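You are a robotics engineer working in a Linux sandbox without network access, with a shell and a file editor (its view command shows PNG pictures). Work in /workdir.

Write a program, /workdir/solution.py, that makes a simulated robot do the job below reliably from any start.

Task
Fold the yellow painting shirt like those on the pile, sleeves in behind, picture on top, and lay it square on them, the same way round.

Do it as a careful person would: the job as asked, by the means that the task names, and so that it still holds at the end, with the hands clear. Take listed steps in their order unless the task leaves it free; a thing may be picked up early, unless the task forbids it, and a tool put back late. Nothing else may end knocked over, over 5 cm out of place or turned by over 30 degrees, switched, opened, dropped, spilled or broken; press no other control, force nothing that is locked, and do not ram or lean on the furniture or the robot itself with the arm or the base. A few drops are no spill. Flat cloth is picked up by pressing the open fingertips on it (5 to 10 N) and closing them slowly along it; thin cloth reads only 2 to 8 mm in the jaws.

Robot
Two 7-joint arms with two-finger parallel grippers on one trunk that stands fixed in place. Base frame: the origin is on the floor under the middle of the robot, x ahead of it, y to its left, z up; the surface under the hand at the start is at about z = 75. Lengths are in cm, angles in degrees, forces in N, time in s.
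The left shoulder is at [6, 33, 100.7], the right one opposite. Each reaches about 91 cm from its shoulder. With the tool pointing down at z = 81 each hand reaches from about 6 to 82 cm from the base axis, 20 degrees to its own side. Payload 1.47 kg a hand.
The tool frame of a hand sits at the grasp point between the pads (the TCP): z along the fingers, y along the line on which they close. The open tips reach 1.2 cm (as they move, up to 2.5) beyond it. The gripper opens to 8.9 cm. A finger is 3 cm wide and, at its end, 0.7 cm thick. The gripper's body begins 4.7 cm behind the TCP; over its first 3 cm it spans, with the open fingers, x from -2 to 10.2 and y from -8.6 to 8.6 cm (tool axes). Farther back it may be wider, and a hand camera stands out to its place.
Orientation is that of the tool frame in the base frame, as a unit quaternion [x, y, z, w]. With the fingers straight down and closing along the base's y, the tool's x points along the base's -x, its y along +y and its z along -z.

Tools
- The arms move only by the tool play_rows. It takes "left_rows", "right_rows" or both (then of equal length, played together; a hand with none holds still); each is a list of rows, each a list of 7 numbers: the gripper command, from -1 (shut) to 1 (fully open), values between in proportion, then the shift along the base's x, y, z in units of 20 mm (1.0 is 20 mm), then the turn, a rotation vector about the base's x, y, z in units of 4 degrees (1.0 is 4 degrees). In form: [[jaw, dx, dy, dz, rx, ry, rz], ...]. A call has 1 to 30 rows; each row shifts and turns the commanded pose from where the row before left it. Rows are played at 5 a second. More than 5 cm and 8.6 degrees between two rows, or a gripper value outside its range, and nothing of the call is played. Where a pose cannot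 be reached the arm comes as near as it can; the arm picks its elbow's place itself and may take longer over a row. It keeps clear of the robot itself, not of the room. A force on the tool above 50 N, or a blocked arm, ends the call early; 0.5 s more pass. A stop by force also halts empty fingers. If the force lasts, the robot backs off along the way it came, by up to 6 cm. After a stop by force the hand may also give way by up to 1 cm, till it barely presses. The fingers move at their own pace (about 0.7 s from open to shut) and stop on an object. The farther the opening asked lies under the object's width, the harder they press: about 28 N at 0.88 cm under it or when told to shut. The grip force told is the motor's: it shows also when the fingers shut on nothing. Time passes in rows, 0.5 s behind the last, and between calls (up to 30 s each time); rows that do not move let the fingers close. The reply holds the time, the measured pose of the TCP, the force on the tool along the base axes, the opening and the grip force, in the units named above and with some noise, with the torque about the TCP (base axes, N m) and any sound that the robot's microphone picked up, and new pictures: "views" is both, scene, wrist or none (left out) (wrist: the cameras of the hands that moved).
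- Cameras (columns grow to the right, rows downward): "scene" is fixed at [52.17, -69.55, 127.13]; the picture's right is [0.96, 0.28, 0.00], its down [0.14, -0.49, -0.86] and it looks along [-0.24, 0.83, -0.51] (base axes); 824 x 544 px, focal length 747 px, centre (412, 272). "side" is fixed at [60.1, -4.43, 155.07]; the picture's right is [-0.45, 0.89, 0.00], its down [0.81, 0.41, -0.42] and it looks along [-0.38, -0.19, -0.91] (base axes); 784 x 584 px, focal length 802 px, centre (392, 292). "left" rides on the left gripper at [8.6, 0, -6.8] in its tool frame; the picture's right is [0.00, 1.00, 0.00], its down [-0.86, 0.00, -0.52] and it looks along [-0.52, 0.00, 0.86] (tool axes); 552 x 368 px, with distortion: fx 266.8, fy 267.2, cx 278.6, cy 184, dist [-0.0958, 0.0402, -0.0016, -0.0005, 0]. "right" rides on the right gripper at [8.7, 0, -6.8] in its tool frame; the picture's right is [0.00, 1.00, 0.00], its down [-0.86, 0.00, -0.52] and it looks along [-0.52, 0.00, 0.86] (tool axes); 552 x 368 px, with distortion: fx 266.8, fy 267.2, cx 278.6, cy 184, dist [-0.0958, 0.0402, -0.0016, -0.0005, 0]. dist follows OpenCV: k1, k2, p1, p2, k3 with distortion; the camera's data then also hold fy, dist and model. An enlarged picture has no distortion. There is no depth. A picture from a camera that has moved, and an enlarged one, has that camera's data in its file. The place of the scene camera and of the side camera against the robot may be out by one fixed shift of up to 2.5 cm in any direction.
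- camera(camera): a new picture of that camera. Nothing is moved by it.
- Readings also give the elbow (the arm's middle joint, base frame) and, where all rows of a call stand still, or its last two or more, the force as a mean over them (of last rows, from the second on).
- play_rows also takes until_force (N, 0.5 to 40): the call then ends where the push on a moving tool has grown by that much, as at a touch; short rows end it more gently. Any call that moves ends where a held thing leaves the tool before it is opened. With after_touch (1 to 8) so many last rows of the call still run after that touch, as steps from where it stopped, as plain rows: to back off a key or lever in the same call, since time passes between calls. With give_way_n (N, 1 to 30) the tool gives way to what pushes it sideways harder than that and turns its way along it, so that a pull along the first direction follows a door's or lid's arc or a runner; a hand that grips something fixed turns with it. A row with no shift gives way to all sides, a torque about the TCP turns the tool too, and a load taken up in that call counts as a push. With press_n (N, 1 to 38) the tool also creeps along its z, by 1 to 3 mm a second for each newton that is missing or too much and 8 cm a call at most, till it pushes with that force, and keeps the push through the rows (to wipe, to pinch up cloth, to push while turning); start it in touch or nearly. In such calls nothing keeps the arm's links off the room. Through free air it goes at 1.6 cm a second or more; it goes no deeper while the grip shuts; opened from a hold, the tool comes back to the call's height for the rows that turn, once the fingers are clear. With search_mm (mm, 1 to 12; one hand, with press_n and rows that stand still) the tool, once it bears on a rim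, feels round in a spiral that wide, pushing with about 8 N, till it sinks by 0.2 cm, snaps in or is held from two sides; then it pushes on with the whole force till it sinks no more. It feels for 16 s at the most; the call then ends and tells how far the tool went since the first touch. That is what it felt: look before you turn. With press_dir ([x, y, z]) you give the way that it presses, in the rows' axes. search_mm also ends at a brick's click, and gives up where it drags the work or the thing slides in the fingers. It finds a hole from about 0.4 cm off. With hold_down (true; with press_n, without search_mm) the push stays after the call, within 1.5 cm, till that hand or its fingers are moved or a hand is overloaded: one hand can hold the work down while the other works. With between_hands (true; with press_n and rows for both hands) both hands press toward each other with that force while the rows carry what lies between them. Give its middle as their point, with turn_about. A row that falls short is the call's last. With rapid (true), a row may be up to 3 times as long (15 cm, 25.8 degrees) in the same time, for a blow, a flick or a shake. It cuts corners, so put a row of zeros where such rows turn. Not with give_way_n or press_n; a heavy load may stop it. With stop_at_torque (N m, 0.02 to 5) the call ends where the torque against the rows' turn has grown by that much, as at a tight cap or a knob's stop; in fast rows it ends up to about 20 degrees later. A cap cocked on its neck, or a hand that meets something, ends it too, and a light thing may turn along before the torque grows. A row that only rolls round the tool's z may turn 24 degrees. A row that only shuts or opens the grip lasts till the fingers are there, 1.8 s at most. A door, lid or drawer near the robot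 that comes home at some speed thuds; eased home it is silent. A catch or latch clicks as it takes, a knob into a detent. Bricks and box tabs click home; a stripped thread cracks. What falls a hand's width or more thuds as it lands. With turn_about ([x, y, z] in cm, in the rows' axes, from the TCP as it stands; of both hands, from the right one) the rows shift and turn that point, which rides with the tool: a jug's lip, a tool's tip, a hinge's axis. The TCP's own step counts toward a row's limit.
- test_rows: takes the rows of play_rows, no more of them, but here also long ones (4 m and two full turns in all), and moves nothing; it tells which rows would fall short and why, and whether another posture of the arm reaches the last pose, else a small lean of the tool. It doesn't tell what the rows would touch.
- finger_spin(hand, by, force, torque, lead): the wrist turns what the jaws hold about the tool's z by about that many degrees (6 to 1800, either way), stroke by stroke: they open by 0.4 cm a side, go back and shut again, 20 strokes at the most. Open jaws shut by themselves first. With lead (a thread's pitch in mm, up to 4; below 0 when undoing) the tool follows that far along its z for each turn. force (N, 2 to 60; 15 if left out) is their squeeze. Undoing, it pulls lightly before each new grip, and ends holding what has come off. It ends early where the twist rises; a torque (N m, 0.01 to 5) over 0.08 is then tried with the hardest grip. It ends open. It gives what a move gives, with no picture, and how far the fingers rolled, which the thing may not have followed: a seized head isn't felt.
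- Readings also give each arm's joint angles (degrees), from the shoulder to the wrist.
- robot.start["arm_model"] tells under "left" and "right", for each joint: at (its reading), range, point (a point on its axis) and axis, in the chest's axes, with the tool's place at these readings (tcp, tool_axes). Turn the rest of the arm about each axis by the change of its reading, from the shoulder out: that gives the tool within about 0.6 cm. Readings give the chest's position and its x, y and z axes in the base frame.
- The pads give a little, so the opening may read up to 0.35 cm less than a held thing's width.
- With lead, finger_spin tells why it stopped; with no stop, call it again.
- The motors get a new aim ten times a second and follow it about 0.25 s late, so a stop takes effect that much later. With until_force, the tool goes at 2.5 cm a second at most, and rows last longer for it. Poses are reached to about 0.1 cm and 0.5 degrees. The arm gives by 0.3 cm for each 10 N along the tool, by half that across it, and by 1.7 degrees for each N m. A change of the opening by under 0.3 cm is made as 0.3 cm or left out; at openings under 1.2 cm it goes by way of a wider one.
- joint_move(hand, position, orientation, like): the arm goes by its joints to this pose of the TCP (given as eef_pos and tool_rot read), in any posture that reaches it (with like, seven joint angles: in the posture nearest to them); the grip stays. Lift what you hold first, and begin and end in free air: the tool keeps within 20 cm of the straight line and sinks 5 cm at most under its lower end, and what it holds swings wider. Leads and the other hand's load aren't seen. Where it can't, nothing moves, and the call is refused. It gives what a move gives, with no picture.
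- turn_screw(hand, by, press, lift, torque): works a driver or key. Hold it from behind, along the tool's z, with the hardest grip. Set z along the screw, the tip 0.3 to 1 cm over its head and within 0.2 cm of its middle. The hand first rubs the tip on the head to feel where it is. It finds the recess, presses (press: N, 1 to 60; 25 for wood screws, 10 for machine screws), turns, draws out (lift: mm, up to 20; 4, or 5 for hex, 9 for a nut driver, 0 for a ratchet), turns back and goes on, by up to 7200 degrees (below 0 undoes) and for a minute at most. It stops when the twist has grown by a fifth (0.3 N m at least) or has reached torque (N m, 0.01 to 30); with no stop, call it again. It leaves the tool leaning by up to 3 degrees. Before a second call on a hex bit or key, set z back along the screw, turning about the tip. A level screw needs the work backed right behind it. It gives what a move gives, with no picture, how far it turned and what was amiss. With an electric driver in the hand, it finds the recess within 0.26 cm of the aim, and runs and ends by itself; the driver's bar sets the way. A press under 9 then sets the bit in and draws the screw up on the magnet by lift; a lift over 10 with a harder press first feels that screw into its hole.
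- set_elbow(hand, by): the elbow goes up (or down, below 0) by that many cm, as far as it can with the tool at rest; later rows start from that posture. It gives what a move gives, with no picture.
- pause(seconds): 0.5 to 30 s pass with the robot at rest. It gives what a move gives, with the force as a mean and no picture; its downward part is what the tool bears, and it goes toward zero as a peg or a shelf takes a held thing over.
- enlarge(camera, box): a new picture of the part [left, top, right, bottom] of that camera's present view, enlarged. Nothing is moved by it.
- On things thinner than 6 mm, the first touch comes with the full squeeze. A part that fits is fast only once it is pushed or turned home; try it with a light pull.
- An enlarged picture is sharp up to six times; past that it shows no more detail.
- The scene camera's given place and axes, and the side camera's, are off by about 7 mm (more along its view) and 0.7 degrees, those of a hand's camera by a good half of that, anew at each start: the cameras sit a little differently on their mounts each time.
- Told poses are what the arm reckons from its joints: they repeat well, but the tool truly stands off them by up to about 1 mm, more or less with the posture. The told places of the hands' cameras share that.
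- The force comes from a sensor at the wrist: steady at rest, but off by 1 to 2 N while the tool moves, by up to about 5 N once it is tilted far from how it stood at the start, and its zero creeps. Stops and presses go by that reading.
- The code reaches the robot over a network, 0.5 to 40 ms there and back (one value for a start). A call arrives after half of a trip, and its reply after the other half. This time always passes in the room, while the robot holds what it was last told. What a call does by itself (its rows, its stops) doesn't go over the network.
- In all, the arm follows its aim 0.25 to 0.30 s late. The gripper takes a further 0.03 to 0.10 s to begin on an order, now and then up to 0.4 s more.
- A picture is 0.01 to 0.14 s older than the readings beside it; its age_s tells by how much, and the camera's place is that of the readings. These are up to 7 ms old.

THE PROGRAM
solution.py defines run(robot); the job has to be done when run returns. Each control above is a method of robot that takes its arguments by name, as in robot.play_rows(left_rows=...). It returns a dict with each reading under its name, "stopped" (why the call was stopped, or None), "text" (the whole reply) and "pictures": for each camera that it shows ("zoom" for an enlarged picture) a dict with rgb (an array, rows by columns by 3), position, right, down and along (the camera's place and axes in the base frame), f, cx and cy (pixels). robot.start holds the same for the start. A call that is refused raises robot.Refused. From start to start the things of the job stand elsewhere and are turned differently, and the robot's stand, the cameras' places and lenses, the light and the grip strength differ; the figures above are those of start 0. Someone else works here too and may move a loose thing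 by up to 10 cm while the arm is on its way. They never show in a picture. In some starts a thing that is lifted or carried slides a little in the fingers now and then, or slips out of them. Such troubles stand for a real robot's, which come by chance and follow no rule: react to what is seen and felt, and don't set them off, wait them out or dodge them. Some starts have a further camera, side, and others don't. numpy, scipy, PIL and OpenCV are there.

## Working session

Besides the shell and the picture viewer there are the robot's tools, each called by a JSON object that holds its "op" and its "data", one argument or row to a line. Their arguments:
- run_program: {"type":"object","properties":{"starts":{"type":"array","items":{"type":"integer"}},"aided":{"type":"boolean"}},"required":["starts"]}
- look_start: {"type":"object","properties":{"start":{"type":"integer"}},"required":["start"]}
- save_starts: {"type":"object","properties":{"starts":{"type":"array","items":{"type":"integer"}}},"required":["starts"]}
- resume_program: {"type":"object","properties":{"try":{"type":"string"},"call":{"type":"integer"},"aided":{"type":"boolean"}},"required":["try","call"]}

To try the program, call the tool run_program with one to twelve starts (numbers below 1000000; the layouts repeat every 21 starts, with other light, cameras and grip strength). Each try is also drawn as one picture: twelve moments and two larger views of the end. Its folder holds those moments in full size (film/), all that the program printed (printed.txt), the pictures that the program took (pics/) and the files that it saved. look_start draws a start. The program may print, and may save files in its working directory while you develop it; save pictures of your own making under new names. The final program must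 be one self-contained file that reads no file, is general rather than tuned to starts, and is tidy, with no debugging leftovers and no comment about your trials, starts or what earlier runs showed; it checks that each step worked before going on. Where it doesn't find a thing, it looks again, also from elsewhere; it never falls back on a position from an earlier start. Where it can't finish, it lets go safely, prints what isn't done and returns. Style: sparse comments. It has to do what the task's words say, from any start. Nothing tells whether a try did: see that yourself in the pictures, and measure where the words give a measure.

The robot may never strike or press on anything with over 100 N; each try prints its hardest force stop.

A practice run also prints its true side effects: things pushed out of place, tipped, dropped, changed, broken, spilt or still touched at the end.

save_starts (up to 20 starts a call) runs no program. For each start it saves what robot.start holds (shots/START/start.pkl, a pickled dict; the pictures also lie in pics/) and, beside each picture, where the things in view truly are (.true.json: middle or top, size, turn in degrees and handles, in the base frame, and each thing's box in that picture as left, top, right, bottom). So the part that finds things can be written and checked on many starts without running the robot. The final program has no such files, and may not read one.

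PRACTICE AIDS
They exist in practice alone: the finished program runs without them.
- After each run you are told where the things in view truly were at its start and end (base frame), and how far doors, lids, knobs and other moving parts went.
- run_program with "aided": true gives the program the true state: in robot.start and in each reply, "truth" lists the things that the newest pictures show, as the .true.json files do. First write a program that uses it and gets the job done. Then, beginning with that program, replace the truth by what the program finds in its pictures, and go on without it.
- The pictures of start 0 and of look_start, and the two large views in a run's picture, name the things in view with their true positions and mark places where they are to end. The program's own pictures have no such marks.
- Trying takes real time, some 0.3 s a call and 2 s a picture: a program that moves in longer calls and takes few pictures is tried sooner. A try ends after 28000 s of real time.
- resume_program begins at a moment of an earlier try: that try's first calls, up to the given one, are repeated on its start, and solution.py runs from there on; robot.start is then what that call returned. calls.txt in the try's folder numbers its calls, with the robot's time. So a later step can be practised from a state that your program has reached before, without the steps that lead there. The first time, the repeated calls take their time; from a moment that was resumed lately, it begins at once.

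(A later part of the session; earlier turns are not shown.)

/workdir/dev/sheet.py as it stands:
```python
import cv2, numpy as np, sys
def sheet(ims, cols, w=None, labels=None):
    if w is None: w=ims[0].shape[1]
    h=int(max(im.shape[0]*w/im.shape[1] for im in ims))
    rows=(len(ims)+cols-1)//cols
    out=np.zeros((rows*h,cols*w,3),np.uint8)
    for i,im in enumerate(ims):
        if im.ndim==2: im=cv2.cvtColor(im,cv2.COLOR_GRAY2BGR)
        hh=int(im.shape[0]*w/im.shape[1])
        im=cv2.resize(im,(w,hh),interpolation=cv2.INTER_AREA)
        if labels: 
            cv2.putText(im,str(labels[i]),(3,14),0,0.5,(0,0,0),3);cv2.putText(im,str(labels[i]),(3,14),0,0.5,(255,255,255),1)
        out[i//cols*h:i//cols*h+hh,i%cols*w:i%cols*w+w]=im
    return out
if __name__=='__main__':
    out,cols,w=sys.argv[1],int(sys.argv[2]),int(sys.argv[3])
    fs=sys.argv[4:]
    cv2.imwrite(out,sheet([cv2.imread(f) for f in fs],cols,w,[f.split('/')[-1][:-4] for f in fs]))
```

```bash
cd /workdir; cat dev/job.py
```

```text
# ---------------------------------------------------------------- the job

def pair(centre, facing, width, z):
    """Poses of two hands that hold a line of cloth between them."""
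    lean = 18 * abs(np.sin(np.radians(facing)))
    return {h: dict(p=np.r_[centre + SIDE[h] * width / 2 * heading(facing + 90), z], az=facing, lean=(0, -SIDE[h] * lean))
            for h in HANDS}


def pusher(hand, pile, way, back=0.0):
    """Pose with both open fingertips against the lowest shirt's side, the hand leaning clear of what lies above."""
    ahead = heading(pile.turn + way)
    p = np.r_[pile.origin - ahead * (pile.size[1] / 2 + 1.0 + back), TABLE - 0.3]
    out = outward(hand, p)
    lean = min(range(31), key=lambda size: 10 * abs(strain(hand, p, size * ahead)) + abs(size - 18))
    return dict(p=p, az=out + wrap(bearing(-ahead) - out), lean=lean * ahead, w=FULL_OPEN)


def laying_strain(place):
    """How far beyond easy reach the hands get in laying a folded shirt on a place."""
    radii = np.array([[radius(h, place.world([u, 7 * SIDE[h]])) for u in (11, -8)] for h in HANDS])
    return np.maximum(radii - 77, 0).max(1).sum() + np.maximum(30 - radii, 0).sum()


class Job:
    def __init__(self, robot):
        self.arms = Arms(robot)
        self.pile = self.home = self.pile_top = self.where = self.ends = self.expected = None

    # ------------------------------------------------------------ seeing

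    def survey(self):
        """Finds the table's top and the pile."""
        for x, height in ((56, 68), (46, 74), (66, 74)):
            self.arms.fly({h: viewing_pose(h, np.array([x, 28.0 * SIDE[h]]), height) for h in HANDS})
            views = [View(self.arms.picture(h), (55, 0), TABLE, 90) for h in HANDS]
            tops = [c for view in views for c in view.outlines(view.table, neck=1.5)[:1]]
            if not tops:
                continue
            self.table = hull(np.vstack(tops))
            (self.near, _), (self.wall, self.left) = self.table.min(0), self.table.max(0)
            self.collar = max(self.near + 3, 27)
            found = [(view.whole(c), len(view.print_on(c)) * CELL ** 2, centroid(c))
                     for view in views for c in view.outlines(view.cloth, neck=3) if depth_in(self.table, centroid(c)) > 0]
            for _, _, spot in sorted((f for f in found if f[1] > 10), key=lambda f: f[:2], reverse=True):
                if self.find_pile(spot):
                    others = [f[2] for f in found if dist(f[2], spot) > 15]
                    self.where = others[0] if others else np.array([self.near + 25, self.middle()])
                    return
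        raise Trouble("the pile was not found")

    def view_of(self, where, height, level, box, hand=None):
        hand = hand or min(HANDS, key=lambda h: radius(h, where))
        poses = {hand: viewing_pose(hand, where, height)}
        if not self.arms.holds(OTHER[hand]):
            poses[OTHER[hand]] = parked(OTHER[hand])
        self.arms.fly(poses)
        return View(self.arms.picture(hand, box), where, level)

    def find_pile(self, spot, extra=0.0):
        """Looks at the pile from close by; tells whether it was seen whole and alone."""
        for height in (46, 60):
            view = self.view_of(spot, height, (self.pile_top or TABLE + 4) - 1.2 + extra, (86, 0, 466, 253))
            for outline in view.outlines(view.cloth) + view.outlines(view.cloth, neck=3):
                _, sides, angle = cv2.minAreaRect(np.float32(outline))
                picture = view.print_on(outline)
                if not (16 < min(sides) < 25 and max(sides) < 29 and signed_area(outline) > 0.8 * np.prod(sides)
                        and len(picture) * CELL ** 2 > 10 and dist(centroid(outline), spot) < 14 and view.whole(outline)):
                    continue
                turn = angle + 90 * round((bearing(centroid(outline) - picture.mean(0)) - angle) / 90)
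                self.pile = view.block(outline, wrap(turn), TABLE + 0.5)
                if self.pile_top is None:
                    self.pile_top = self.feel_height(self.pile)
                    self.pile = view.block(view.eye[:2] + (outline - view.eye[:2]) / view.scale(self.pile_top - 1.2), wrap(turn), TABLE + 0.5)
                return True
        return False

    def feel_height(self, place):
        hand = min(HANDS, key=lambda h: radius(h, place.origin))
        self.arms.fly({hand: dict(p=np.r_[place.origin, TABLE + 9], az=outward(hand, place.origin), lean=(0, 0), w=1.5)})
        touched = not self.arms.move({hand: dict(z=TABLE + 1)}, speed=5, until_force=3)
        height = self.arms.tip(hand)[2] + 0.03 * self.arms.reply[hand + "_force"][2]
        self.arms.move({hand: dict(by=[0, 0, 8])})
        if not touched:
            raise Trouble("the pile was not felt where it was seen")
        return height

    def look(self, height=64, level=0.5, hand=None):
        """A view of the shirt and its outline."""
        box = (76, 0, 476, 267)
        for attempt in range(4):
            view = self.view_of(self.where, height, TABLE + level, box, hand)
            free = view.fill(self.table) & ~view.hidden_by(self.pile.corners(2), self.pile_top)
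            free = free | (cv2.dilate(view.fill(self.table), disc(8)) > view.fill(self.table))
            outlines = view.outlines(view.cloth & free)
            if outlines and (hand or attempt > 1 or view.whole(outlines[0])):
                self.where = centroid(outlines[0])
                return view, outlines[0]
            self.where = centroid(outlines[0]) if outlines else np.array([self.near + 25, self.middle() + 25 * (attempt - 1)])
            height, box = 70, box if outlines else None
        raise Trouble("the shirt was not found")

    # ------------------------------------------------------------ room on the table

    def free_span(self):
        return self.pile.corners()[:, 1].max() + 3, self.left - 3

    def middle(self):
        return float(np.clip(np.mean(self.free_span()), -14, 14))

    def clear_line(self, pile):
        """The least y on which the spread shirt keeps clear of the pile."""
        corners = pile.corners()
        rim = np.vstack([np.linspace(a, b, 5) for a, b in zip(corners, np.roll(corners, 1, 0))])
        return float(np.max(rim[:, 1] + np.where(rim[:, 0] < self.collar + 24, 27, 20)))

    def make_room(self):
        far = self.collar + LENGTH - 8
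        limit = min(self.left - 26, np.clip(np.sqrt(max(81 ** 2 - far ** 2, 0)) - 20, 4, 17))
        if self.clear_line(self.pile) > limit:
            self.push(self.best_push(self.pushes(lambda pile: 3 * max(self.clear_line(pile) - limit + 3, 0)))[1])

    # ------------------------------------------------------------ moving the pile

    def pushes(self, cost_of):
        """Pushes along arcs (way, length, turn), and None for no push, cheapest first."""
        options = [(cost_of(self.pile), None)]
        for push in itertools.product((90, -90), range(2, 45), range(-60, 61, 4)):
            if abs(push[2]) < 2.8 * push[1]:
                options.append((cost_of(self.pile.pushed(*push)) + 1.5 + 0.04 * push[1] + 0.02 * abs(push[2]), push))
        return sorted(options, key=lambda option: option[0])

    def pile_hand(self):
        return min(HANDS, key=lambda h: radius(h, self.home.origin))

    def best_push(self, options, obstacle=None):
        hand = self.pile_hand()
        for cost, push in options:
            if push is None:
                return cost, None
            way, length, turn = push
            path = [self.pile.pushed(way, length * s, turn * s) for s in (1, 0.7, 0.4)]
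            if obstacle is not None and any(overlap(pile.corners(), obstacle.corners(2.5)) for pile in path):
                continue
            poses = [pusher(hand, self.pile, way), pusher(hand, path[0], way), pusher(hand, path[0], -way)]
            if (min(depth_in(self.table, corner) for corner in path[0].corners()) > -1.5
                    and all(abs(strain(hand, p["p"], p["lean"])) < 2 and abs(p["az"] - outward(hand, p["p"])) < 155 for p in poses)):
                return cost, push

    def push(self, push, extra=0.0):
        if push is None:
            return
        arms, hand = self.arms, self.pile_hand()
        way, length, turn = push
        start = pusher(hand, self.pile, way, back=3)
        arms.fly({hand: dict(start, p=start["p"] + [0, 0, 16])})
        arms.move({hand: dict(by=[0, 0, -10])})
        if not arms.move({hand: dict(z=start["p"][2])}, speed=5, until_force=6):
            arms.move({hand: dict(by=[0, 0, 14])})
            self.find_pile(self.pile.origin, extra)
            return
        path = [self.pile.pushed(way, length * s, turn * s) for s in np.linspace(0, 1, int(length / 1.8) + 2)]
        ways = [{hand: pusher(hand, path[0], way), "speed": 6}] + [{hand: pusher(hand, pile, way), "rows": 1} for pile in path[1:]]
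        arms.move(*ways, {hand: {}, "rows": 1}, {hand: pusher(hand, path[-1], way, back=3)}, {hand: dict(by=[0, 0, 14])})
        self.pile = path[-1]
        self.find_pile(self.pile.origin, extra)

    def off_home(self, pile):
        return dist(pile.origin, self.home.origin) + 0.12 * abs(wrap(pile.turn - self.home.turn))

    def return_pile(self, extra):
        for _ in range(3):
            if self.off_home(self.pile) > 2.5:
                self.push(self.best_push(self.pushes(lambda pile: 2 * self.off_home(pile)))[1], extra)

    # ------------------------------------------------------------ handling cloth

    def plan(self, grips, slack, hands=None, twist=0):
        """The cheapest way to give grips to hands: cost, poses and {hand: grip}."""
        plans = []
        for order in [hands] if hands else itertools.permutations(HANDS, len(grips)):
            given = dict(zip(order, grips))
            facing = bearing(given["left"][0] - given["right"][0]) - 90 if len(given) == 2 else None
            if facing is None or abs(wrap(facing)) < 125:
                plans.append((*plan_pinch(given, slack, self.wall, None if facing is None else wrap(facing) + twist), given))
        return min(plans, key=lambda plan: plan[0], default=(np.inf, None, None))

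    def pinch(self, plan, opening=BITE + 1.8, force=7):
        """One finger holds the cloth on the grip's spot while the other sweeps its edge into the jaws."""
        _, poses, grips = plan
        if poses is None:
            raise Trouble("the cloth is out of reach")
        arms = self.arms
        sweep = {}
        for h, (_, inward) in grips.items():
            line = heading(poses[h]["az"] + 90)
            sweep[h] = np.r_[line * (line @ inward) * opening / 2, 0]
        idle = {h: parked(h) for h in HANDS if h not in poses and not arms.holds(h)}
        arms.fly({**idle, **{h: dict(pose, p=pose["p"] - sweep[h] + [0, 0, 7], w=opening) for h, pose in poses.items()}})
        landed = arms.move({h: dict(z=pose["p"][2] + 0.6) for h, pose in poses.items()}, speed=12)
        if landed:
            arms.move({**each(poses), "rows": 2}, {**{h: dict(w=0, by=sweep[h]) for h in poses}, "rows": round(opening)},
                      {**each(poses), "rows": 1}, press_n=force)
        if not landed or not all(map(arms.holds, poses)):
            raise Trouble("the fingers did not catch the cloth")
        return list(poses)

    def haul(self, *ways, **options):
        """Moves hands that hold cloth, and checks that they still do."""
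        played = self.arms.move(*ways, **options)
        if not played or not all(self.arms.holds(h) for h in HANDS if h in ways[0]):
            raise Trouble("the cloth slipped from the fingers")

    def release(self, ways, brush=BITE):
        """Opens, and strokes the edge that stood between the fingers down along {hand: way}."""
        self.arms.move({**{h: dict(w=2.6, by=np.r_[0.3 * way, 0]) for h, way in ways.items()}, "rows": 2},
                       {**{h: dict(by=np.r_[brush * way, 0.6]) for h, way in ways.items()}, "speed": 8},
                       each(ways, by=[0, 0, 9]))

    def swing(self, goal):
        """Waypoints that bring two hands to their poses with the line between them turning evenly."""
        arms = self.arms
        ends = []
        for tips in ([arms.tip(h) for h in HANDS], [goal[h]["p"] for h in HANDS]):
            line = (tips[0] - tips[1])[:2]
            ends.append(np.r_[np.mean(tips, 0)[:2], wrap(bearing(line) - 90), np.linalg.norm(line)])
        ways = []
        for s in np.linspace(0, 1, 2 + int(abs(ends[1][2] - ends[0][2]) / 22))[1:]:
            state = ends[0] + s * (ends[1] - ends[0])
            way = pair(state[:2], *state[2:], 0)
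            for h in HANDS:
                now = arms.pose[h]
                way[h]["p"][2] = now[2] + (goal[h]["p"][2] - now[2]) * s ** 0.5
                way[h].update(az=now[3] + s * (goal[h]["az"] - now[3]), lean=now[4:6] + s * (goal[h]["lean"] - now[4:6]))
            ways.append(way)
        return ways

    def lay(self, end, facing, length, width, drop, way=1, crosswise=False):
        """Lifts the shirt by both hands and draws it out flat along the table to end, forward or (way -1) backward."""
        arms = self.arms
        ahead = way * heading(facing)
        now = wrap(bearing(arms.tip("left") - arms.tip("right")) - 90)
        twist = {h: 90 * np.sign(-facing or arms.pose[h][3] - now) * crosswise for h in HANDS}

        def at(back, height):
            poses = pair(end - back * ahead, facing, width, TABLE + height)
            return {h: dict(pose, az=facing + twist[h]) for h, pose in poses.items()}

        self.haul(each(HANDS, by=[0, 0, 5]), *self.swing(at(length + (4 if way > 0 else 0), drop + 5)))
        self.haul(at(length - 1, drop - 2), at(8, 5), {**at(0, 1.5), "speed": 12})
        self.ends, self.expected = [arms.tip(h)[:2] for h in HANDS], bearing(ahead)
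        self.release({h: ahead if crosswise else SIDE[h] * heading(facing + 90) for h in HANDS})
        self.where = end - length / 2 * ahead

    def lay_ahead(self, slack=0.0):
        low, high = self.free_span()
        width = dist(self.arms.tip("left")[:2], self.arms.tip("right")[:2]) + slack
        width = min(width, 2 * min(self.middle() - low, high - self.middle()) - 6)
        self.lay(np.array([max(self.near + 3, 31) + 35, self.middle()]), 0, 35, max(width, 22), 38)

    def trail(self, hand, keep):
        """Hangs the shirt from one hand and draws it to that hand's side, so that its farthest point trails."""
        side, x, y = SIDE[hand], max(self.near + 17, 44), self.middle()
        az = np.clip(self.arms.pose[hand][3], -75, 75)
        self.haul({hand: dict(by=[0, 0, 12])},
                  {hand: dict(p=[x, y - 15 * side, TABLE + 56], az=az, lean=(0, 0))})
        end = [x, y + 32 * side, TABLE + 22] if keep else [x, y + 19 * side, TABLE + 2.5]
        self.haul({hand: dict(p=[x, y + 10 * side, TABLE + 26])}, {hand: dict(p=end)})
        if not keep:
            self.release({hand: np.array([0, side])})
        self.where = np.array([x, y])

    def let_go(self):
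        """Puts down whatever is held, in the middle of the free space."""
        arms = self.arms
        holders = [h for h in HANDS if arms.holds(h)][:1]
        empty = [h for h in HANDS if h not in holders]
        arms.move({**each(empty, w=5), "rows": 2}, {h: dict(z=max(arms.tip(h)[2] + 3, TABLE + 15)) for h in empty})
        for h in holders:
            if arms.tip(h)[2] < TABLE + 3:
                arms.move({h: dict(w=4), "rows": 2}, {h: dict(by=[0, 0, 12])})
                continue
            try:
                arms.fly({OTHER[h]: parked(OTHER[h])})
                self.trail(h, keep=False)
            except Trouble:
                arms.move({h: dict(w=5), "rows": 2}, {h: dict(z=max(arms.tip(h)[2], TABLE + 15))})

    # ------------------------------------------------------------ spreading

    def pinch_farthest(self, outline, score, hands=None):
        """Pinches the outline's point of highest score that lies on the free table and in reach."""
        points = outline[::4]
        for tip in points[np.argsort(-score(points))]:
            grip = tip_grip(outline, tip)
            if depth_in(self.table, tip) > 2 and depth_in(self.pile.corners(), tip) < -3.5:
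                plan = self.plan([grip], 60, hands)
                if plan[1]:
                    return self.pinch(plan, opening=BITE + 2)[0]
        raise Trouble("the shirt is out of reach")

    def hang_out(self, outline, score, rounds):
        """Takes the lowest point of the hanging shirt, over some rounds, and lays it out by the last two."""
        hand = self.pinch_farthest(outline, score)
        for left_over in reversed(range(rounds)):
            self.trail(hand, keep=not left_over)
            start, hand = self.arms.tip(hand)[:2], OTHER[hand]
            _, outline = self.look(hand=hand)
            self.pinch_farthest(outline, lambda points: SIDE[hand] * (points[:, 1] - start[1]), [hand])
        self.lay_ahead(slack=5)

    def lay_by_sleeves(self, outline, cuff, end):
        """Lays the shirt out by a cuff and by the tip at which it was let go."""
        near = outline[np.linalg.norm(outline - end, axis=1) < max(-depth_in(outline, end), 0) + 10]
        tip = near[np.argmax(near @ unit(end - centroid(outline)))]
        self.pinch(self.plan([tip_grip(outline, cuff), tip_grip(outline, tip)], 75), opening=BITE + 2)
        self.lay_ahead()

    def open_up(self, view, outline, ends):
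        """Works toward a hold on both sleeves, from which the hem hangs open."""
        cuffs = find_cuffs(view, outline)
        trailing = [cuff for cuff in cuffs if ends and min(dist(cuff, end) for end in ends) > 12]
        if trailing:
            self.lay_by_sleeves(outline, trailing[0], max(ends, key=lambda end: dist(end, trailing[0])))
        elif ends:
            self.hang_out(outline, lambda points: np.linalg.norm(points[:, None] - ends, axis=2).sum(1), 1)
        elif cuffs:
            self.hang_out(outline, lambda points: -np.linalg.norm(points - cuffs[0], axis=1), 1)
        else:
            self.hang_out(outline, lambda points: np.linalg.norm(points - centroid(outline), axis=1), 2)

    def line(self):
        """The y along which the shirt is folded."""
        return min(max(0, self.clear_line(self.pile)), self.left - 26)

    def plan_hem(self, hem, outline, left, twist=0):
        """Plan that gives the left hand that side's corner; to be turned over, the hem is held across its own edge."""
        sides = {s: side_grip(hem, outline, s) for s in (1, -1)}
        corners = {s: end_grip(hem, outline, hem.local(sides[s][0])[1] + 0.5 * s, -1) for s in (1, -1)}
        plans = [(self.plan([corners[left], corners[-left]], 45, HANDS, twist), True),
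                 (self.plan([sides[left], sides[-left]], 45, HANDS), False)]
        return min(plans, key=lambda option: option[0][0] + 40 * (left > 0 and not option[1]))

    def lay_by_hem(self, hem, outline, face_up):
        """Lays the shirt face down with its collar near or, if the hands must change corners first, sideways."""
        plan, crosswise = self.plan_hem(hem, outline, 1 if face_up else -1)
        place = np.array([self.collar + LENGTH - 2, self.line()]), 0, LENGTH - 1.5
        if not plan[1]:
            low, high = self.free_span()
            side = 1 if low + high > 0 else -1
            plan, crosswise = self.plan_hem(hem, outline, -1 if face_up else 1, 90 * side)
            place = np.array([max(self.near + 21, 48), np.clip((high if side > 0 else low) - 37 * side, -10, 10)]), -90 * side, 34
        self.pinch(plan)
        width = np.clip(dist(*(grip[0] for grip in plan[2].values())) + 1, 22, HEM - 2 * BITE + crosswise)
        self.lay(*place, width, LENGTH - 1.5, crosswise=crosswise)
        self.ends, self.expected = None, self.expected + 180

    def lay_by_shoulders(self, hem, outline):
        """Lays the shirt, face down with its collar near, the same way again, so that its hem hangs out."""
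        self.pinch(self.plan([end_grip(hem, outline, -12 * SIDE[h], 1) for h in HANDS], 30, HANDS))
        self.lay(np.array([self.collar + 5, self.line()]), 0, LENGTH - 5.5, 24, LENGTH - 5.5, way=-1, crosswise=True)
        self.ends = None

    def spread(self):
        """Gets the shirt flat and face down with its collar near; gives its hem's frame and its outline."""
        relays, by_hem = 0, False
        for _ in range(30):
            view, outline = self.look()
            hem, ends = find_hem(view, outline, self.expected), self.ends
            face_up = len(view.print_on(outline)) * CELL ** 2 > 8
            in_place = hem and not face_up and abs(wrap(hem.turn - 180)) < 20
            if in_place and lies_flat(hem, outline) and not by_hem:
                return hem, outline
            self.ends = self.expected = None
            relays = relays + 1 if hem else 0
            try:
                if not hem or relays > 7:
                    relays, by_hem = 0, False
                    self.open_up(view, outline, ends)
                elif in_place and by_hem:
                    by_hem = False
                    self.lay_by_shoulders(hem, outline)
                else:
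                    by_hem = True
                    self.lay_by_hem(hem, outline, face_up)
            except Trouble:
                self.let_go()
        raise Trouble("the shirt could not be spread flat")

    # ------------------------------------------------------------ folding

    def arc(self, targets, height, rise):
        """Turns the held cloth over like a page, to {hand: spot}."""
        moves = {}
        for h, spot in targets.items():
            start, end = self.arms.tip(h), np.r_[spot, TABLE + height] + heel(self.arms.pose[h][4:6])
            moves[h] = start, end - start, dist(start[:2], end[:2])
        ways = []
        for s in np.linspace(0, 1, 5 + int(max(span for _, _, span in moves.values()) / 3))[1:]:
            along = 0.3 * (1 - np.cos(np.pi * s)) + 0.4 * s
            up = rise * abs(np.sin(np.pi * s)) ** 0.8
            ways.append({"rows": 1, **{h: dict(p=start + shift * [along, along, s] + [0, 0, up * span])
                                       for h, (start, shift, span) in moves.items()}})
        self.haul(*ways)

    def fold_in(self, shirt, spot, side, line, height, pull=0.0):
        """Folds one place of a side edge over the line that lies so far from the shirt's middle."""
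        hand, = self.pinch(self.plan([(shirt.world(spot), -side * shirt.v)], 20), opening=BITE + 2)
        self.arc({hand: shirt.world([spot[0] + pull, 2 * side * line - spot[1]])}, height, 0.36)
        self.release({hand: -side * shirt.v})

    def fold_sides(self, shirt, outline):
        half = self.size[1] / 2
        for s in (1, -1):
            middle = side_at(shirt.local(outline), 7, s, 3) - HEM / 2
            self.fold_in(shirt, shirt.local(side_grip(shirt, outline, s, 3.0)[0]), s, middle + half - 0.1, 1.6)
            outline = self.look(58)[1]
        for s, height in ((1, 1.7), (-1, 2.4)):
            points = shirt.local(outline)
            hem = shirt.world([end_at(points, 0, -1, 5), (side_at(points, 3, 1) - side_at(points, 3, -1)) / 2])
            shirt = Frame(hem, bearing(find_neck(shirt, outline) - hem))
            points = shirt.local(outline)
            score = s * points[:, 1] - 0.3 * abs(points[:, 0] - 33)
            tip = points[score > score.max() - 0.6].mean(0)
            self.fold_in(shirt, tip - [0, s * (BITE - 0.3)], s, half - 0.7, height, pull=2.0)
            outline = self.look(58, 1.0)[1]
        points = shirt.local(outline)
        widths = np.array([side_at(points, u, 1, 1) + side_at(points, u, -1, 1) for u in range(3, 39, 5)])
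        if np.any(abs(widths - 2 * half) > 3.5):
            raise Trouble("the sides did not fold in straight")
        return shirt, outline

    def fold_collar_over(self, shirt, outline):
        points = shirt.local(outline)
        top, hem = points[:, 0].max(), end_at(points, 0, -1, 5)
        sides = [side_at(points, top - 6, s) * s for s in (1, -1)]
        spots = [np.array([end_at(points, v, 1) - BITE - 0.5, v]) for v in (sides[0] - 2.1, sides[1] + 2.1)]
        plan = self.plan([(shirt.world(spot), -shirt.u) for spot in spots], 20)
        hands = self.pinch(plan, opening=BITE + 1.6)
        back = max(shirt.world([hem, 0])[0] - 71, 0)
        self.haul(each(hands, by=[0, 0, 2.5]), each(hands, by=np.r_[back * shirt.u, 0]), speed=12)
        beyond = 2 * self.size[0] - (top - hem - 1.5) + 1.0
        shift = np.mean([s * side_at(points, 4, s) for s in (1, -1)]) - np.mean(sides)
        held = {h: shirt.local(plan[2][h][0]) for h in hands}
        self.arc({h: shirt.world([hem + back - beyond + top - u, v + shift]) for h, (u, v) in held.items()}, 2.4, 0.33)
        self.release({h: -shirt.u for h in hands}, BITE + 1.5)
        self.where = shirt.world([hem + back + 8, 0])
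        return wrap(shirt.turn + 180)

    def find_folded(self, turn):
        view, outline = self.look(46, 2.0)
        turn += wrap(cv2.minAreaRect(np.float32(outline))[2] - turn, 90)
        folded = view.block(outline, turn, TABLE + 0.5)
        if np.any(abs(folded.size - self.size) > 4) or len(view.print_on(outline)) * CELL ** 2 < 20:
            raise Trouble("the fold did not come out neat")
        return folded

    # ------------------------------------------------------------ stacking

    def transfer(self, folded, place, level):
        """Carries the folded shirt by the corners of its fold and draws it out flat on a place."""
        bite, reach = BITE + 1, folded.size / 2 - [0, 2.3]
        grips = [(folded.world([bite - reach[0], SIDE[h] * reach[1]]), folded.u) for h in HANDS]
        self.pinch(self.plan(grips, 20, HANDS), opening=bite + 1.6, force=9)
        held = {h: self.arms.pose[h].copy() for h in HANDS}
        spin = wrap(place.turn - folded.turn)
        turned = Frame((0, 0), spin)

        def over(u, height):
            return {h: dict(p=np.r_[place.world([u, SIDE[h] * reach[1]]), level + height], az=held[h][3] + spin,
                            lean=turned.world(held[h][4:6])) for h in HANDS}

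        hang = folded.size[0] - bite
        high = self.pile_top + hang + 3
        self.haul(each(HANDS, by=np.r_[3 * folded.u, 9]), {h: dict(xy=held[h][:2] + 9 * folded.u, z=high) for h in HANDS}, speed=13)
        self.haul(*self.swing(over(reach[0] + 1.5, high - level)), speed=15)
        self.haul(over(reach[0] - 0.5, hang), over(bite - reach[0] + 4, 5), over(bite - reach[0], 1.7), speed=10)
        self.release({h: -place.u for h in HANDS}, bite + 1.5)
        self.where = place.origin

    def fetch_pile(self, folded):
        """Brings the pile within reach of both hands, first putting the folded shirt aside if it is in the way."""
        self.find_pile(self.pile.origin)
        options = self.pushes(lambda pile: 0.6 * laying_strain(pile))
        choices = [(*self.best_push(options, folded), None)]
        for y in np.arange(self.left - 13, self.left - 45, -6):
            aside = Frame([max(self.near + 15, 44), y], 0, folded.size)
            if not overlap(aside.corners(3), self.pile.corners()):
                cost, push = self.best_push(options, aside)
                choices.append((cost + 3 + laying_strain(aside), push, aside))
        _, push, aside = min(choices, key=lambda choice: choice[0])
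        if aside:
            self.transfer(folded, aside, TABLE)
        self.push(push)
        return self.find_folded(aside.turn if aside else folded.turn) if push or aside else folded

    def fold_and_stack(self):
        self.make_room()
        shirt, outline = self.spread()
        turn = self.fold_collar_over(*self.fold_sides(shirt, outline))
        folded = self.fetch_pile(self.find_folded(turn))
        self.transfer(folded, self.pile, self.pile_top)
        if not self.find_pile(self.pile.origin, 2.0):
            raise Trouble("the shirt does not lie square on the pile")

    def run(self):
        self.survey()
        self.home, self.size = self.pile, self.pile.size - 0.3
        for attempt in range(1, 5):
            try:
                self.fold_and_stack()
                break
            except Trouble as trouble:
                self.let_go()
                if attempt == 1:
                    print("Not done:", trouble)
                    break
        self.return_pile(2.0)
        self.arms.fly({h: parked(h) for h in HANDS})
```

```bash
cd /workdir; cat dev/dbg.py dev/hooks.py dev/build.sh dev/sum.sh; ls dev; sh dev/sum.sh 022
```

```text
# ---- development hooks
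import builtins, os, pickle, time, sys
np.set_printoptions(precision=1, suppress=True, linewidth=200)
_lf = None
CAP = 380
def log(*a):
    global _lf
    if not os.path.exists('printed.txt'): return builtins.print(*a)
    _lf = _lf or open('log.txt', 'w'); builtins.print(*a, file=_lf, flush=True)
def START():
    return int(os.getcwd().split('start')[-1].split('_')[0])
class Spy:
    def __init__(s, r):
        s.r = r; s.start = r.start; s.Refused = r.Refused; s.k = 0; s.truth = r.start.get('truth'); s.t0 = time.time(); s.clock = r.start['clock']; s.last = r.start
    def __getattr__(s, name):
        f = getattr(s.r, name)
        def g(**kw):
            if s.clock > s.start['clock'] + CAP: raise RuntimeError('time cap')
            d = f(**kw); s.k += 1
            fr = sys._getframe(1); names = []
            while fr and len(names) < 4:
                if fr.f_code.co_name not in ('move', 'picture', '<dictcomp>', '<listcomp>', '<module>'): names.append(fr.f_code.co_name)
                fr = fr.f_back
            if name in ('camera', 'enlarge'):
                p = d['pictures']['zoom' if name == 'enlarge' else kw['camera']]
                if d.get('truth'): s.truth = d['truth']
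                pickle.dump({'pic': {k: v for k, v in p.items() if k != 'rgb'}, 'truth': d.get('truth'), 'by': names}, open(f'p{s.k:03d}.pkl', 'wb'))
                cv2.imwrite(f'p{s.k:03d}.jpg', p['rgb'][..., ::-1], [1, 97, cv2.IMWRITE_JPEG_SAMPLING_FACTOR, cv2.IMWRITE_JPEG_SAMPLING_FACTOR_444])
                p['k'] = s.k
            elif 'clock' in d:
                hs = [h for h in HANDS if h + '_rows' in kw] or HANDS
                n = len(kw.get(hs[0] + '_rows', []))
                txt = ''
                for h in hs:
                    e = ''
                    if h + '_rows' in kw and hasattr(s, 'last'):
                        e = f" e={np.linalg.norm(np.array(s.last[h+'_eef_pos']) + 2*np.sum(kw[h+'_rows'],0)[1:4] - d[h+'_eef_pos']):.1f}"
                    txt += f" |{h[0]} {np.array(d[h+'_eef_pos'])}{e} F{np.array(d[h+'_force'])} w={d[h+'_gripper_width']} J{np.round(d[h+'_joint angles']).astype(int).tolist()}".replace(', ', ',')
                log(f"#{s.k} {names[0]} t={d['clock']:.1f}(+{d['clock']-s.clock:.1f},{n}r) R={time.time()-s.t0:.0f}{txt}", ('STOP ' + d['stopped'][:90]) if d['stopped'] else '')
                s.clock = d['clock']; s.last = d
            return d
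        return g
    def shirt(s):
        t = [x for x in (s.truth or []) if x['name'].startswith('yellow')]
        return t[0] if t else None
def draw(view, name, polys=(), pts=(), centre=None, half=32):
    im = np.ascontiguousarray(view.rgb[..., ::-1]).copy()
    cols = [(255, 0, 255), (255, 80, 0), (0, 0, 255), (255, 255, 255), (0, 0, 0)]
    for i, p in enumerate(polys): cv2.polylines(im, [np.round(view.cells(np.asarray(p)[:, :2]) * 16).astype(np.int32)], True, cols[i % 5], 1, cv2.LINE_AA, 4)
    for i, p in enumerate(pts): cv2.circle(im, tuple(np.round(view.cells(np.asarray(p)[:2])).astype(int).tolist()), 3, cols[i % 5], -1)
    c = view.cells(centre) if centre is not None else np.array(im.shape[:2]) / 2
    n = int(2 * half / CELL)
    im = cv2.getRectSubPix(im, (n, n), (float(c[0]), float(c[1])))[::-1, ::-1]
    if name: cv2.imwrite(name + '.jpg', im, [1, 92])
    return np.ascontiguousarray(im)
def loadpic(f):
    d = pickle.load(open(f + '.pkl', 'rb')); d['pic']['rgb'] = cv2.imread(f + '.jpg')[..., ::-1].copy(); return d
def guarded(f):
    def run(robot):
        import traceback
        try: f(Spy(robot))
        except Exception as e:
            log(traceback.format_exc()); builtins.print('EXC', repr(e)[:100])
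    return run

def _rgb(view):
    uv = project(view.pic, np.dstack([view.xy, np.full(view.xy.shape[:2], view.height)])).astype(np.float32)
    view.rgb = cv2.remap(view.pic['rgb'], uv[..., 0], uv[..., 1], cv2.INTER_CUBIC)
    return view
def _fmt(x):
    if isinstance(x, Frame): return f"F({x.origin},{x.turn:.0f},{x.size})"
    if isinstance(x, np.ndarray) and x.size > 8: return '..'
    if isinstance(x, (list, tuple)): return '(' + ','.join(_fmt(y) for y in x) + ')'
    if isinstance(x, dict): return '{' + ','.join(f'{k}:{_fmt(y)}' for k, y in x.items()) + '}'
    if isinstance(x, (float, np.floating)): return f'{x:.1f}'
    if callable(x) or isinstance(x, View): return '..'
    return str(x)
_S = dict(n=0, last='start', job=None)
def _trace(name, mark=True):
    f = getattr(Job, name)
    def g(self, *a, **k):
        _S['job'] = self
        log('>>', name, 'call', self.arms.robot.k, _fmt(a)[:260])
        if mark: _S['last'] = name
        try: r = f(self, *a, **k)
        except Trouble as t:
            if not getattr(t, 'told', 0): log('!! TROUBLE', name, t); t.told = 1
            raise
        if name in ('find_pile', 'feel_height', 'find_folded'): log('<<', name, _fmt(r), _fmt(self.pile), [(t['centre'], t['yaw'] + 90) for t in (self.arms.robot.truth or []) if t['name'].startswith('folded')])
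        if name == 'survey': log('<< table', _fmt((self.near, self.wall, self.left)))
        return r
    setattr(Job, name, g)
for _n in 'make_room push hang_out lay_by_sleeves lay_by_shoulders lay_by_hem let_go fold_sides fold_in fold_collar_over transfer'.split(): _trace(_n)
for _n in 'survey find_pile feel_height find_folded pinch lay fetch_pile return_pile spread'.split(): _trace(_n, False)
_view_of = Job.view_of
def view_of(self, where, height, level, box, hand=None):
    v = _view_of(self, where, height, level, box, hand); _S['n'] += 1
    t = self.arms.robot.shirt(); by = sys._getframe(1).f_code.co_name
    _S['name'] = f"v{_S['n']:02d}_{'P' if by == 'find_pile' else ''}{_S['last']}"; _S['pts'] = t['own_corners'] + [t['neck']] if t else []
    _S['where'] = np.array(where); _S['half'] = 20 if height < 50 else 33
    draw(_rgb(v), _S['name'], [], _S['pts'], where, _S['half'])
    pickle.dump((where, level), open(f"w{self.arms.robot.k:03d}.pkl", 'wb'))
    log('LOOK', _S['name'], 'call', self.arms.robot.k, t and ' '.join(f'{k}={t[k]}'.replace(' ', '') for k in t if k not in ('name', 'box', 'centre')))
    return v
Job.view_of = view_of
_find_hem = find_hem
def find_hem(view, outline, expected):
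    hem = _find_hem(view, outline, expected); cuffs = find_cuffs(view, outline)[:1]
    draw(view, _S['name'], ([hem.world([(17, HEM / 2), (0, HEM / 2), (0, -HEM / 2), (17, -HEM / 2)])] if hem else []) + [c + 2 * heading(np.arange(0, 360, 30)).T for c in cuffs], _S['pts'], _S['where'], 33)
    log('HEM', _fmt(hem), 'H' if hem else 'c' if cuffs else '-', 'area', round(signed_area(outline)), 'pink', round(len(view.print_on(outline)) * CELL ** 2), 'flat', bool(hem and lies_flat(hem, outline)))
    if hem:
        p = hem.local(outline)
        log('   ', _fmt([[side_at(p, u, s, 0.5) for u in range(4, 21, 4)] + [side_at(p, 32, s, 7)] + [end_at(p, s * v, 1) for v in (5, 11)] for s in (1, -1)]))
    return hem
_fco = Job.fold_collar_over
def fco(self, shirt, outline):
    p = shirt.local(outline)
    log('STRIP', ' '.join(f"{k}:{-side_at(p, k, -1, .6):.1f}/{side_at(p, k, 1, .6):.1f}" for k in range(2, 41, 4)), 'u', p[:, 0].min().round(1), p[:, 0].max().round(1))
    return _fco(self, shirt, outline)
Job.fold_collar_over = fco
cd /workdir; cat dev/core.py dev/job.py dev/dbg.py dev/hooks.py dev/${1:-main}.py > solution.py
for d in $(ls -d runs/$1_start* | sort -t t -k3 -n); do echo "== ${d##*start}: $(grep -E '^>> (hang_out|lay_by|let_go|fold_sides|fold_collar|transfer|push)|^!!|^HEM|^#' $d/log.txt | awk '/^#/{t=$3; sub(/t=/,"",t); sub(/\..*/,"",t); next} /^HEM/{for(i=1;i<=NF;i++) if($i=="area") printf "[%s%s%s] ",$(i-1),($(i+3)>8?"u":""),($(i+5)=="True"?"*":""); next} /^!!/{printf "!%s:%s ", $3,$NF; next} {n=$2; sub(/lay_by_/,"",n); if(n=="fold_sides") n=n "@" t; printf "%s ", n} END{printf "T=%s",t}')"; done
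build.sh
col.py
core.py
core_old.py
core_v1.py
data.py
dbg.py
e1.py
e2.py
e3.py
f1.py
f2.py
f3.py
f4.py
f5.py
f6.py
fin.py
fj.py
grid.py
hooks.py
job.py
job_v1.py
kin.py
lib.py
main.py
mock.py
mock2.py
oldlib.py
seq.py
sheet.py
show.py
sum.sh
t1.py
t2.py
t3.py
t4.py
tab.py
tables.json
== 2: [-] hang_out [-] hang_out [c] sleeves [H] hem [Hu] hem [H*] shoulders [H*] fold_sides@191 fold_collar_over push transfer push T=326
== 5: [-] hang_out [cu] sleeves [H] hem [-] hang_out [H] hem [H] hem [H*] shoulders [H] hem [H] shoulders [H*] fold_sides@265 fold_collar_over push transfer push T=380
== 7: [-] hang_out [Hu] hem [Hu*] hem [Hu] hem [H*] shoulders [H*] fold_sides@147 fold_collar_over push transfer T=245
== 9: [-] hang_out [Hu] hem [Hu*] hem [Hu] hem [H] shoulders [H*] fold_sides@143 fold_collar_over push transfer push push push T=286
== 10: push [-] hang_out [-u] hang_out [-u] hang_out !pinch:cloth let_go [-] hang_out [cu] sleeves [-u] hang_out [cu] sleeves [c] sleeves [H] hem [H] hem [H*] shoulders T=381
== 11: [-] hang_out [c] sleeves [H] hem [H] hem [H] shoulders [H*] fold_sides@149 fold_collar_over push transfer push T=287
== 13: [-] hang_out [Hu] hem [Hu] hem [Hu] hem [H*] shoulders [H] hem [H] shoulders [H*] fold_sides@184 fold_collar_over push transfer push push push T=337
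== 14: push [-] hang_out [H] hem [Hu] hem [H*] shoulders [H*] fold_sides@145 fold_collar_over !fold_collar_over:fingers let_go push T=225
== 15: [-] hang_out [Hu] hem [Hu*] hem [Hu] hem [H*] shoulders [H*] fold_sides@144 fold_collar_over push transfer push T=277
== 17: [-] hang_out [H] hem [Hu] hem [H*] shoulders [H*] fold_sides@127 fold_collar_over push transfer push push push T=279
== 18: [-] hang_out [Hu] hem [Hu*] hem [Hu] hem [H*] shoulders [H*] fold_sides@147 fold_collar_over push transfer push T=276
== 19: [-] hang_out [Hu] hem [Hu] hem [Hu] hem [H*] shoulders [H*] fold_sides@143 fold_collar_over !pinch:cloth let_go T=213
```

```bash
cd /workdir; cat dev/seq.py dev/fin.py dev/data.py; ls runs/022_start2 | head -80
```

```text
import sys,glob,os; sys.path.insert(0,'/workdir/dev')
from sheet import *
# seq.py run cols width starts... : HEM looks only
run,cols,w=sys.argv[1],int(sys.argv[2]),int(sys.argv[3]); ims=[];L=[]
for s in sys.argv[4:]:
    s,_,rng=s.partition(':'); d=f'/workdir/runs/{run}_start{s}'; name=None; k=0; lo,hi=(map(int,rng.split('-')) if rng else (0,99))
    for l in open(d+'/log.txt'):
        if l.startswith('LOOK'): name=l.split()[1]
        if l.startswith('HEM'):
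            t=l.split()
            if max(lo,1)<=k<=hi: ims.append(cv2.imread(f'{d}/{name}.jpg')); L.append(f"{s} {name[:14]} {t[t.index('area')-1]} {t[-1][0]}")
            k+=1
    while len(ims)%cols and not rng: ims.append(np.zeros((330,330,3),np.uint8)); L.append('')
cv2.imwrite('/workdir/pics/a.png',sheet(ims,cols,w,L))
import sys,glob,os; sys.path.insert(0,'/workdir/dev')
from sheet import *
run,cols,w=sys.argv[1],int(sys.argv[2]),int(sys.argv[3]); ims=[];L=[]
for s in sys.argv[4:]:
    d=glob.glob(f'/workdir/runs/{run}_start{s}')+glob.glob(f'/workdir/runs/{run}_start{s}_*'); d=d[0]
    fs=sorted(glob.glob(d+'/v*.jpg')); k=[i for i,f in enumerate(fs) if 'fold' in f or 'transfer' in f]
    if not k: continue
    fs=fs[k[0]:]; nm=lambda f:os.path.basename(f)[4:-4]
    for f in fs: ims.append(cv2.imread(f)); L.append(s+' '+os.path.basename(f)[:-4])
cv2.imwrite('/workdir/pics/a.png',sheet(ims,cols,w,L))
import sys,glob,os,pickle,re; sys.path.insert(0,'/workdir/dev')
import importlib.util, numpy as np, cv2
from sheet import sheet
def load(f='/workdir/solution.py'):
    sp=importlib.util.spec_from_file_location('sol',f); m=importlib.util.module_from_spec(sp); sp.loader.exec_module(m); return m
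m=load()
def looks(run,starts=None,tag='HEM'):
    for d in sorted(glob.glob(f'/workdir/runs/{run}_start*'),key=lambda d:int(re.search(r'start(\d+)',d)[1])):
        s=int(re.search(r'start(\d+)',d)[1])
        if starts and s not in starts: continue
        for l in open(d+'/log.txt'):
            if l.startswith('LOOK'): name,k=l.split()[1],int(l.split()[3])
            if l.startswith(tag): yield s,name,d,k
def view(d,k):
    p=m.loadpic(f'{d}/p{k:03d}'); where,level=pickle.load(open(f'{d}/w{k:03d}.pkl','rb'))
    v=m._rgb(m.View(p['pic'],where,level)); t=[x for x in (p['truth'] or []) if x['name'].startswith('yellow')]
    os_=v.outlines(v.cloth); o=min(os_,key=lambda o:m.dist(m.centroid(o),where)) if os_ else None
    return v,o,(t[0] if t else None)
calls.txt
film
film.png
log.txt
p002.jpg
p002.pkl
p003.jpg
p003.pkl
p005.jpg
p005.pkl
p010.jpg
p010.pkl
p018.jpg
p018.pkl
p025.jpg
p025.pkl
p033.jpg
p033.pkl
p040.jpg
p040.pkl
p048.jpg
p048.pkl
p056.jpg
p056.pkl
p064.jpg
p064.pkl
p072.jpg
p072.pkl
p082.jpg
p082.pkl
p089.jpg
p089.pkl
p096.jpg
p096.pkl
p103.jpg
p103.pkl
p110.jpg
p110.pkl
p118.jpg
p118.pkl
p120.jpg
p120.pkl
p126.jpg
p126.pkl
p128.jpg
p128.pkl
p137.jpg
p137.pkl
p143.jpg
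p143.pkl
pics
printed.txt
solution.py
v01_Pstart.jpg
v02_make_room.jpg
v03_hang_out.jpg
v04_hang_out.jpg
v05_hang_out.jpg
v06_hang_out.jpg
v07_hang_out.jpg
v08_lay_by_sleeves.jpg
v09_lay_by_hem.jpg
v10_lay_by_hem.jpg
v11_lay_by_shoulders.jpg
v12_fold_in.jpg
v13_fold_in.jpg
v14_fold_in.jpg
v15_fold_in.jpg
v16_fold_collar_over.jpg
v17_Pfold_collar_over.jpg
v18_Ppush.jpg
v19_push.jpg
v20_Ptransfer.jpg
v21_Ppush.jpg
w005.pkl
w010.pkl
w018.pkl
w025.pkl
w033.pkl
w040.pkl
```

```bash
cd /workdir; python3 dev/fin.py 022 10 200 2 5 7 9 11 13
```

```text
(no output)
```

View /workdir/pics/a.png

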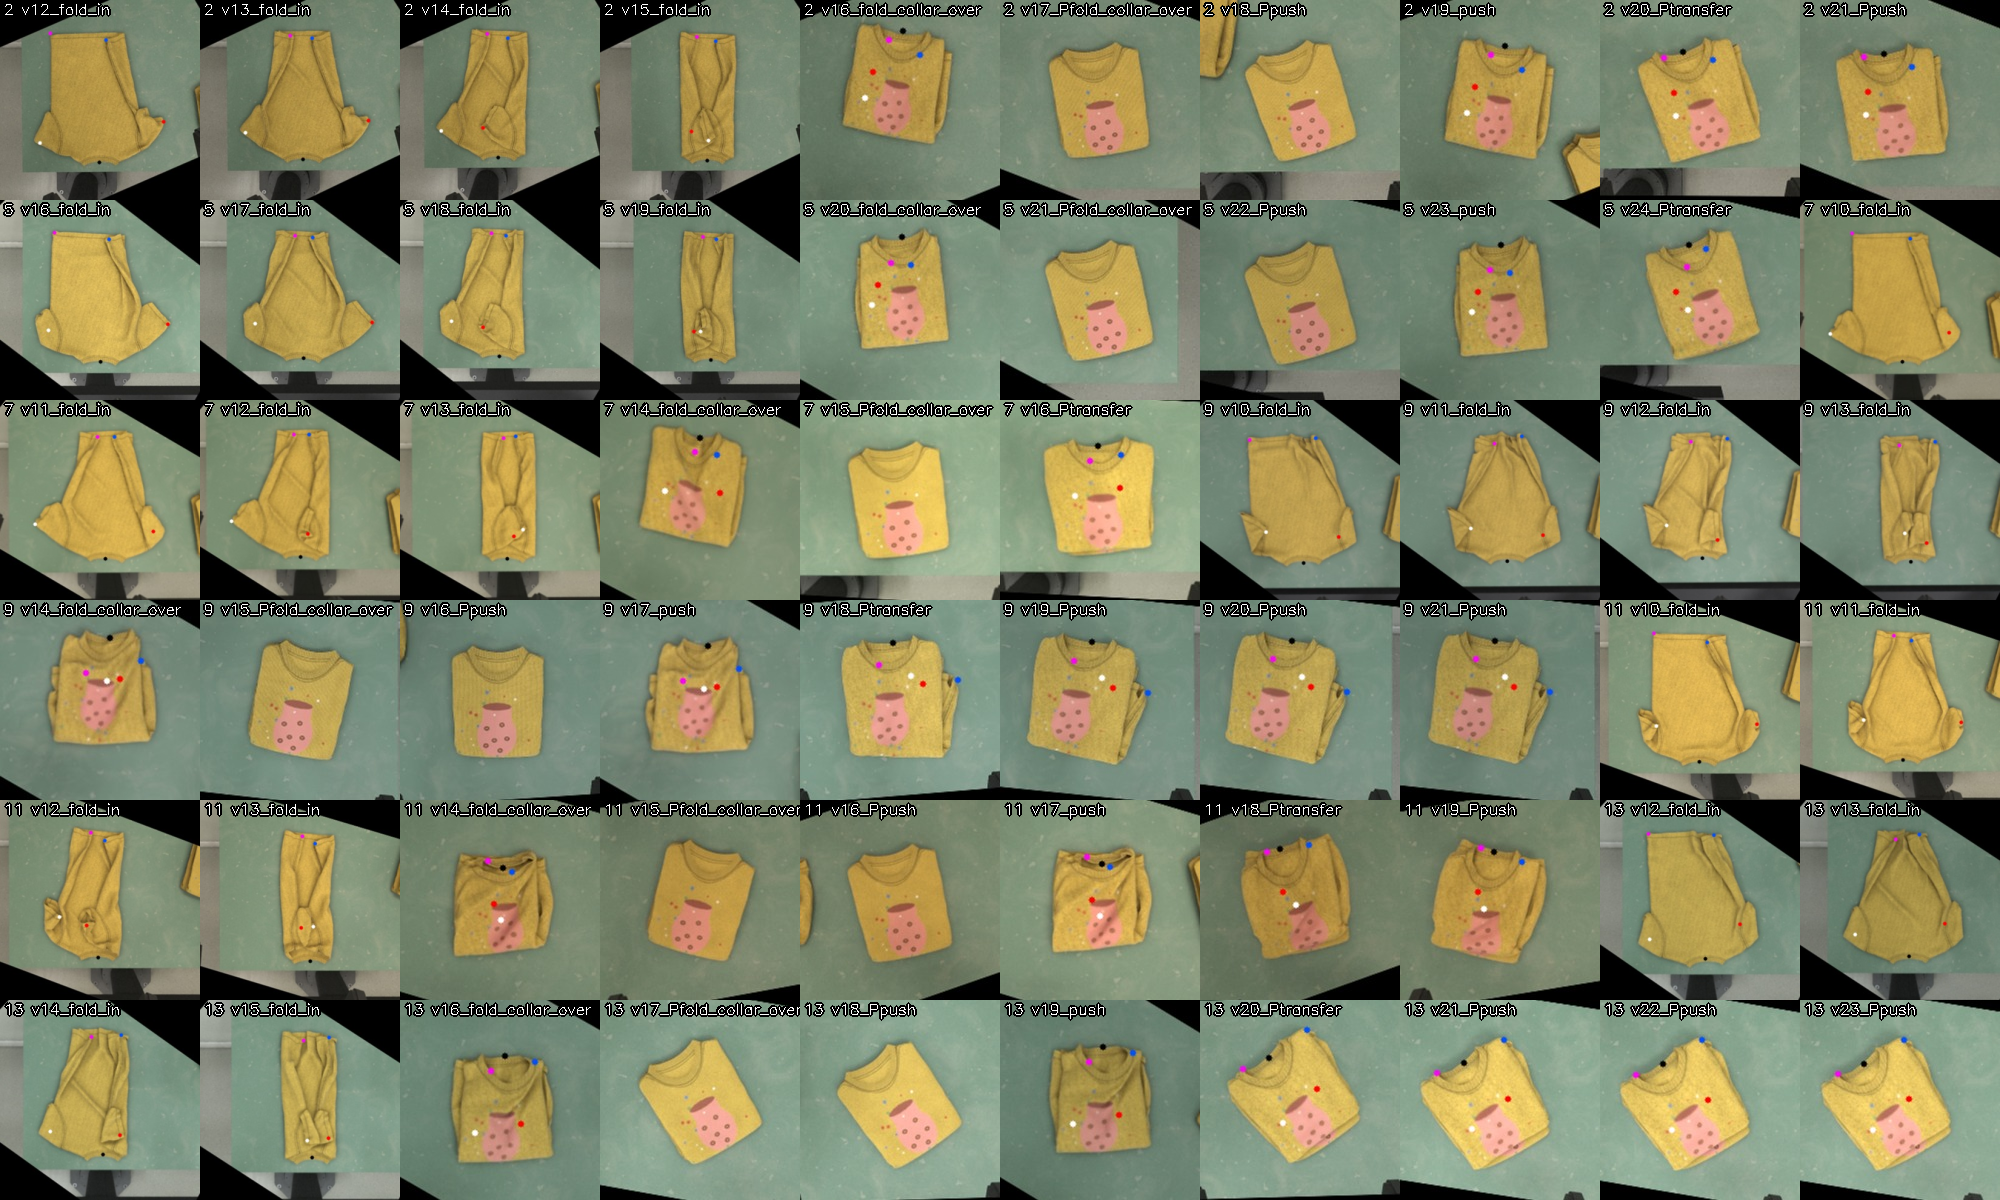

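```bash
cd /workdir; python3 dev/fin.py 022 10 200 14 15 17 18 19; cp pics/a.png pics/b.png; python3 dev/seq.py 022 8 250 2:4-9 5:4-10 7 9 11:2-9 13:1-9
```

```text
(no output)
```

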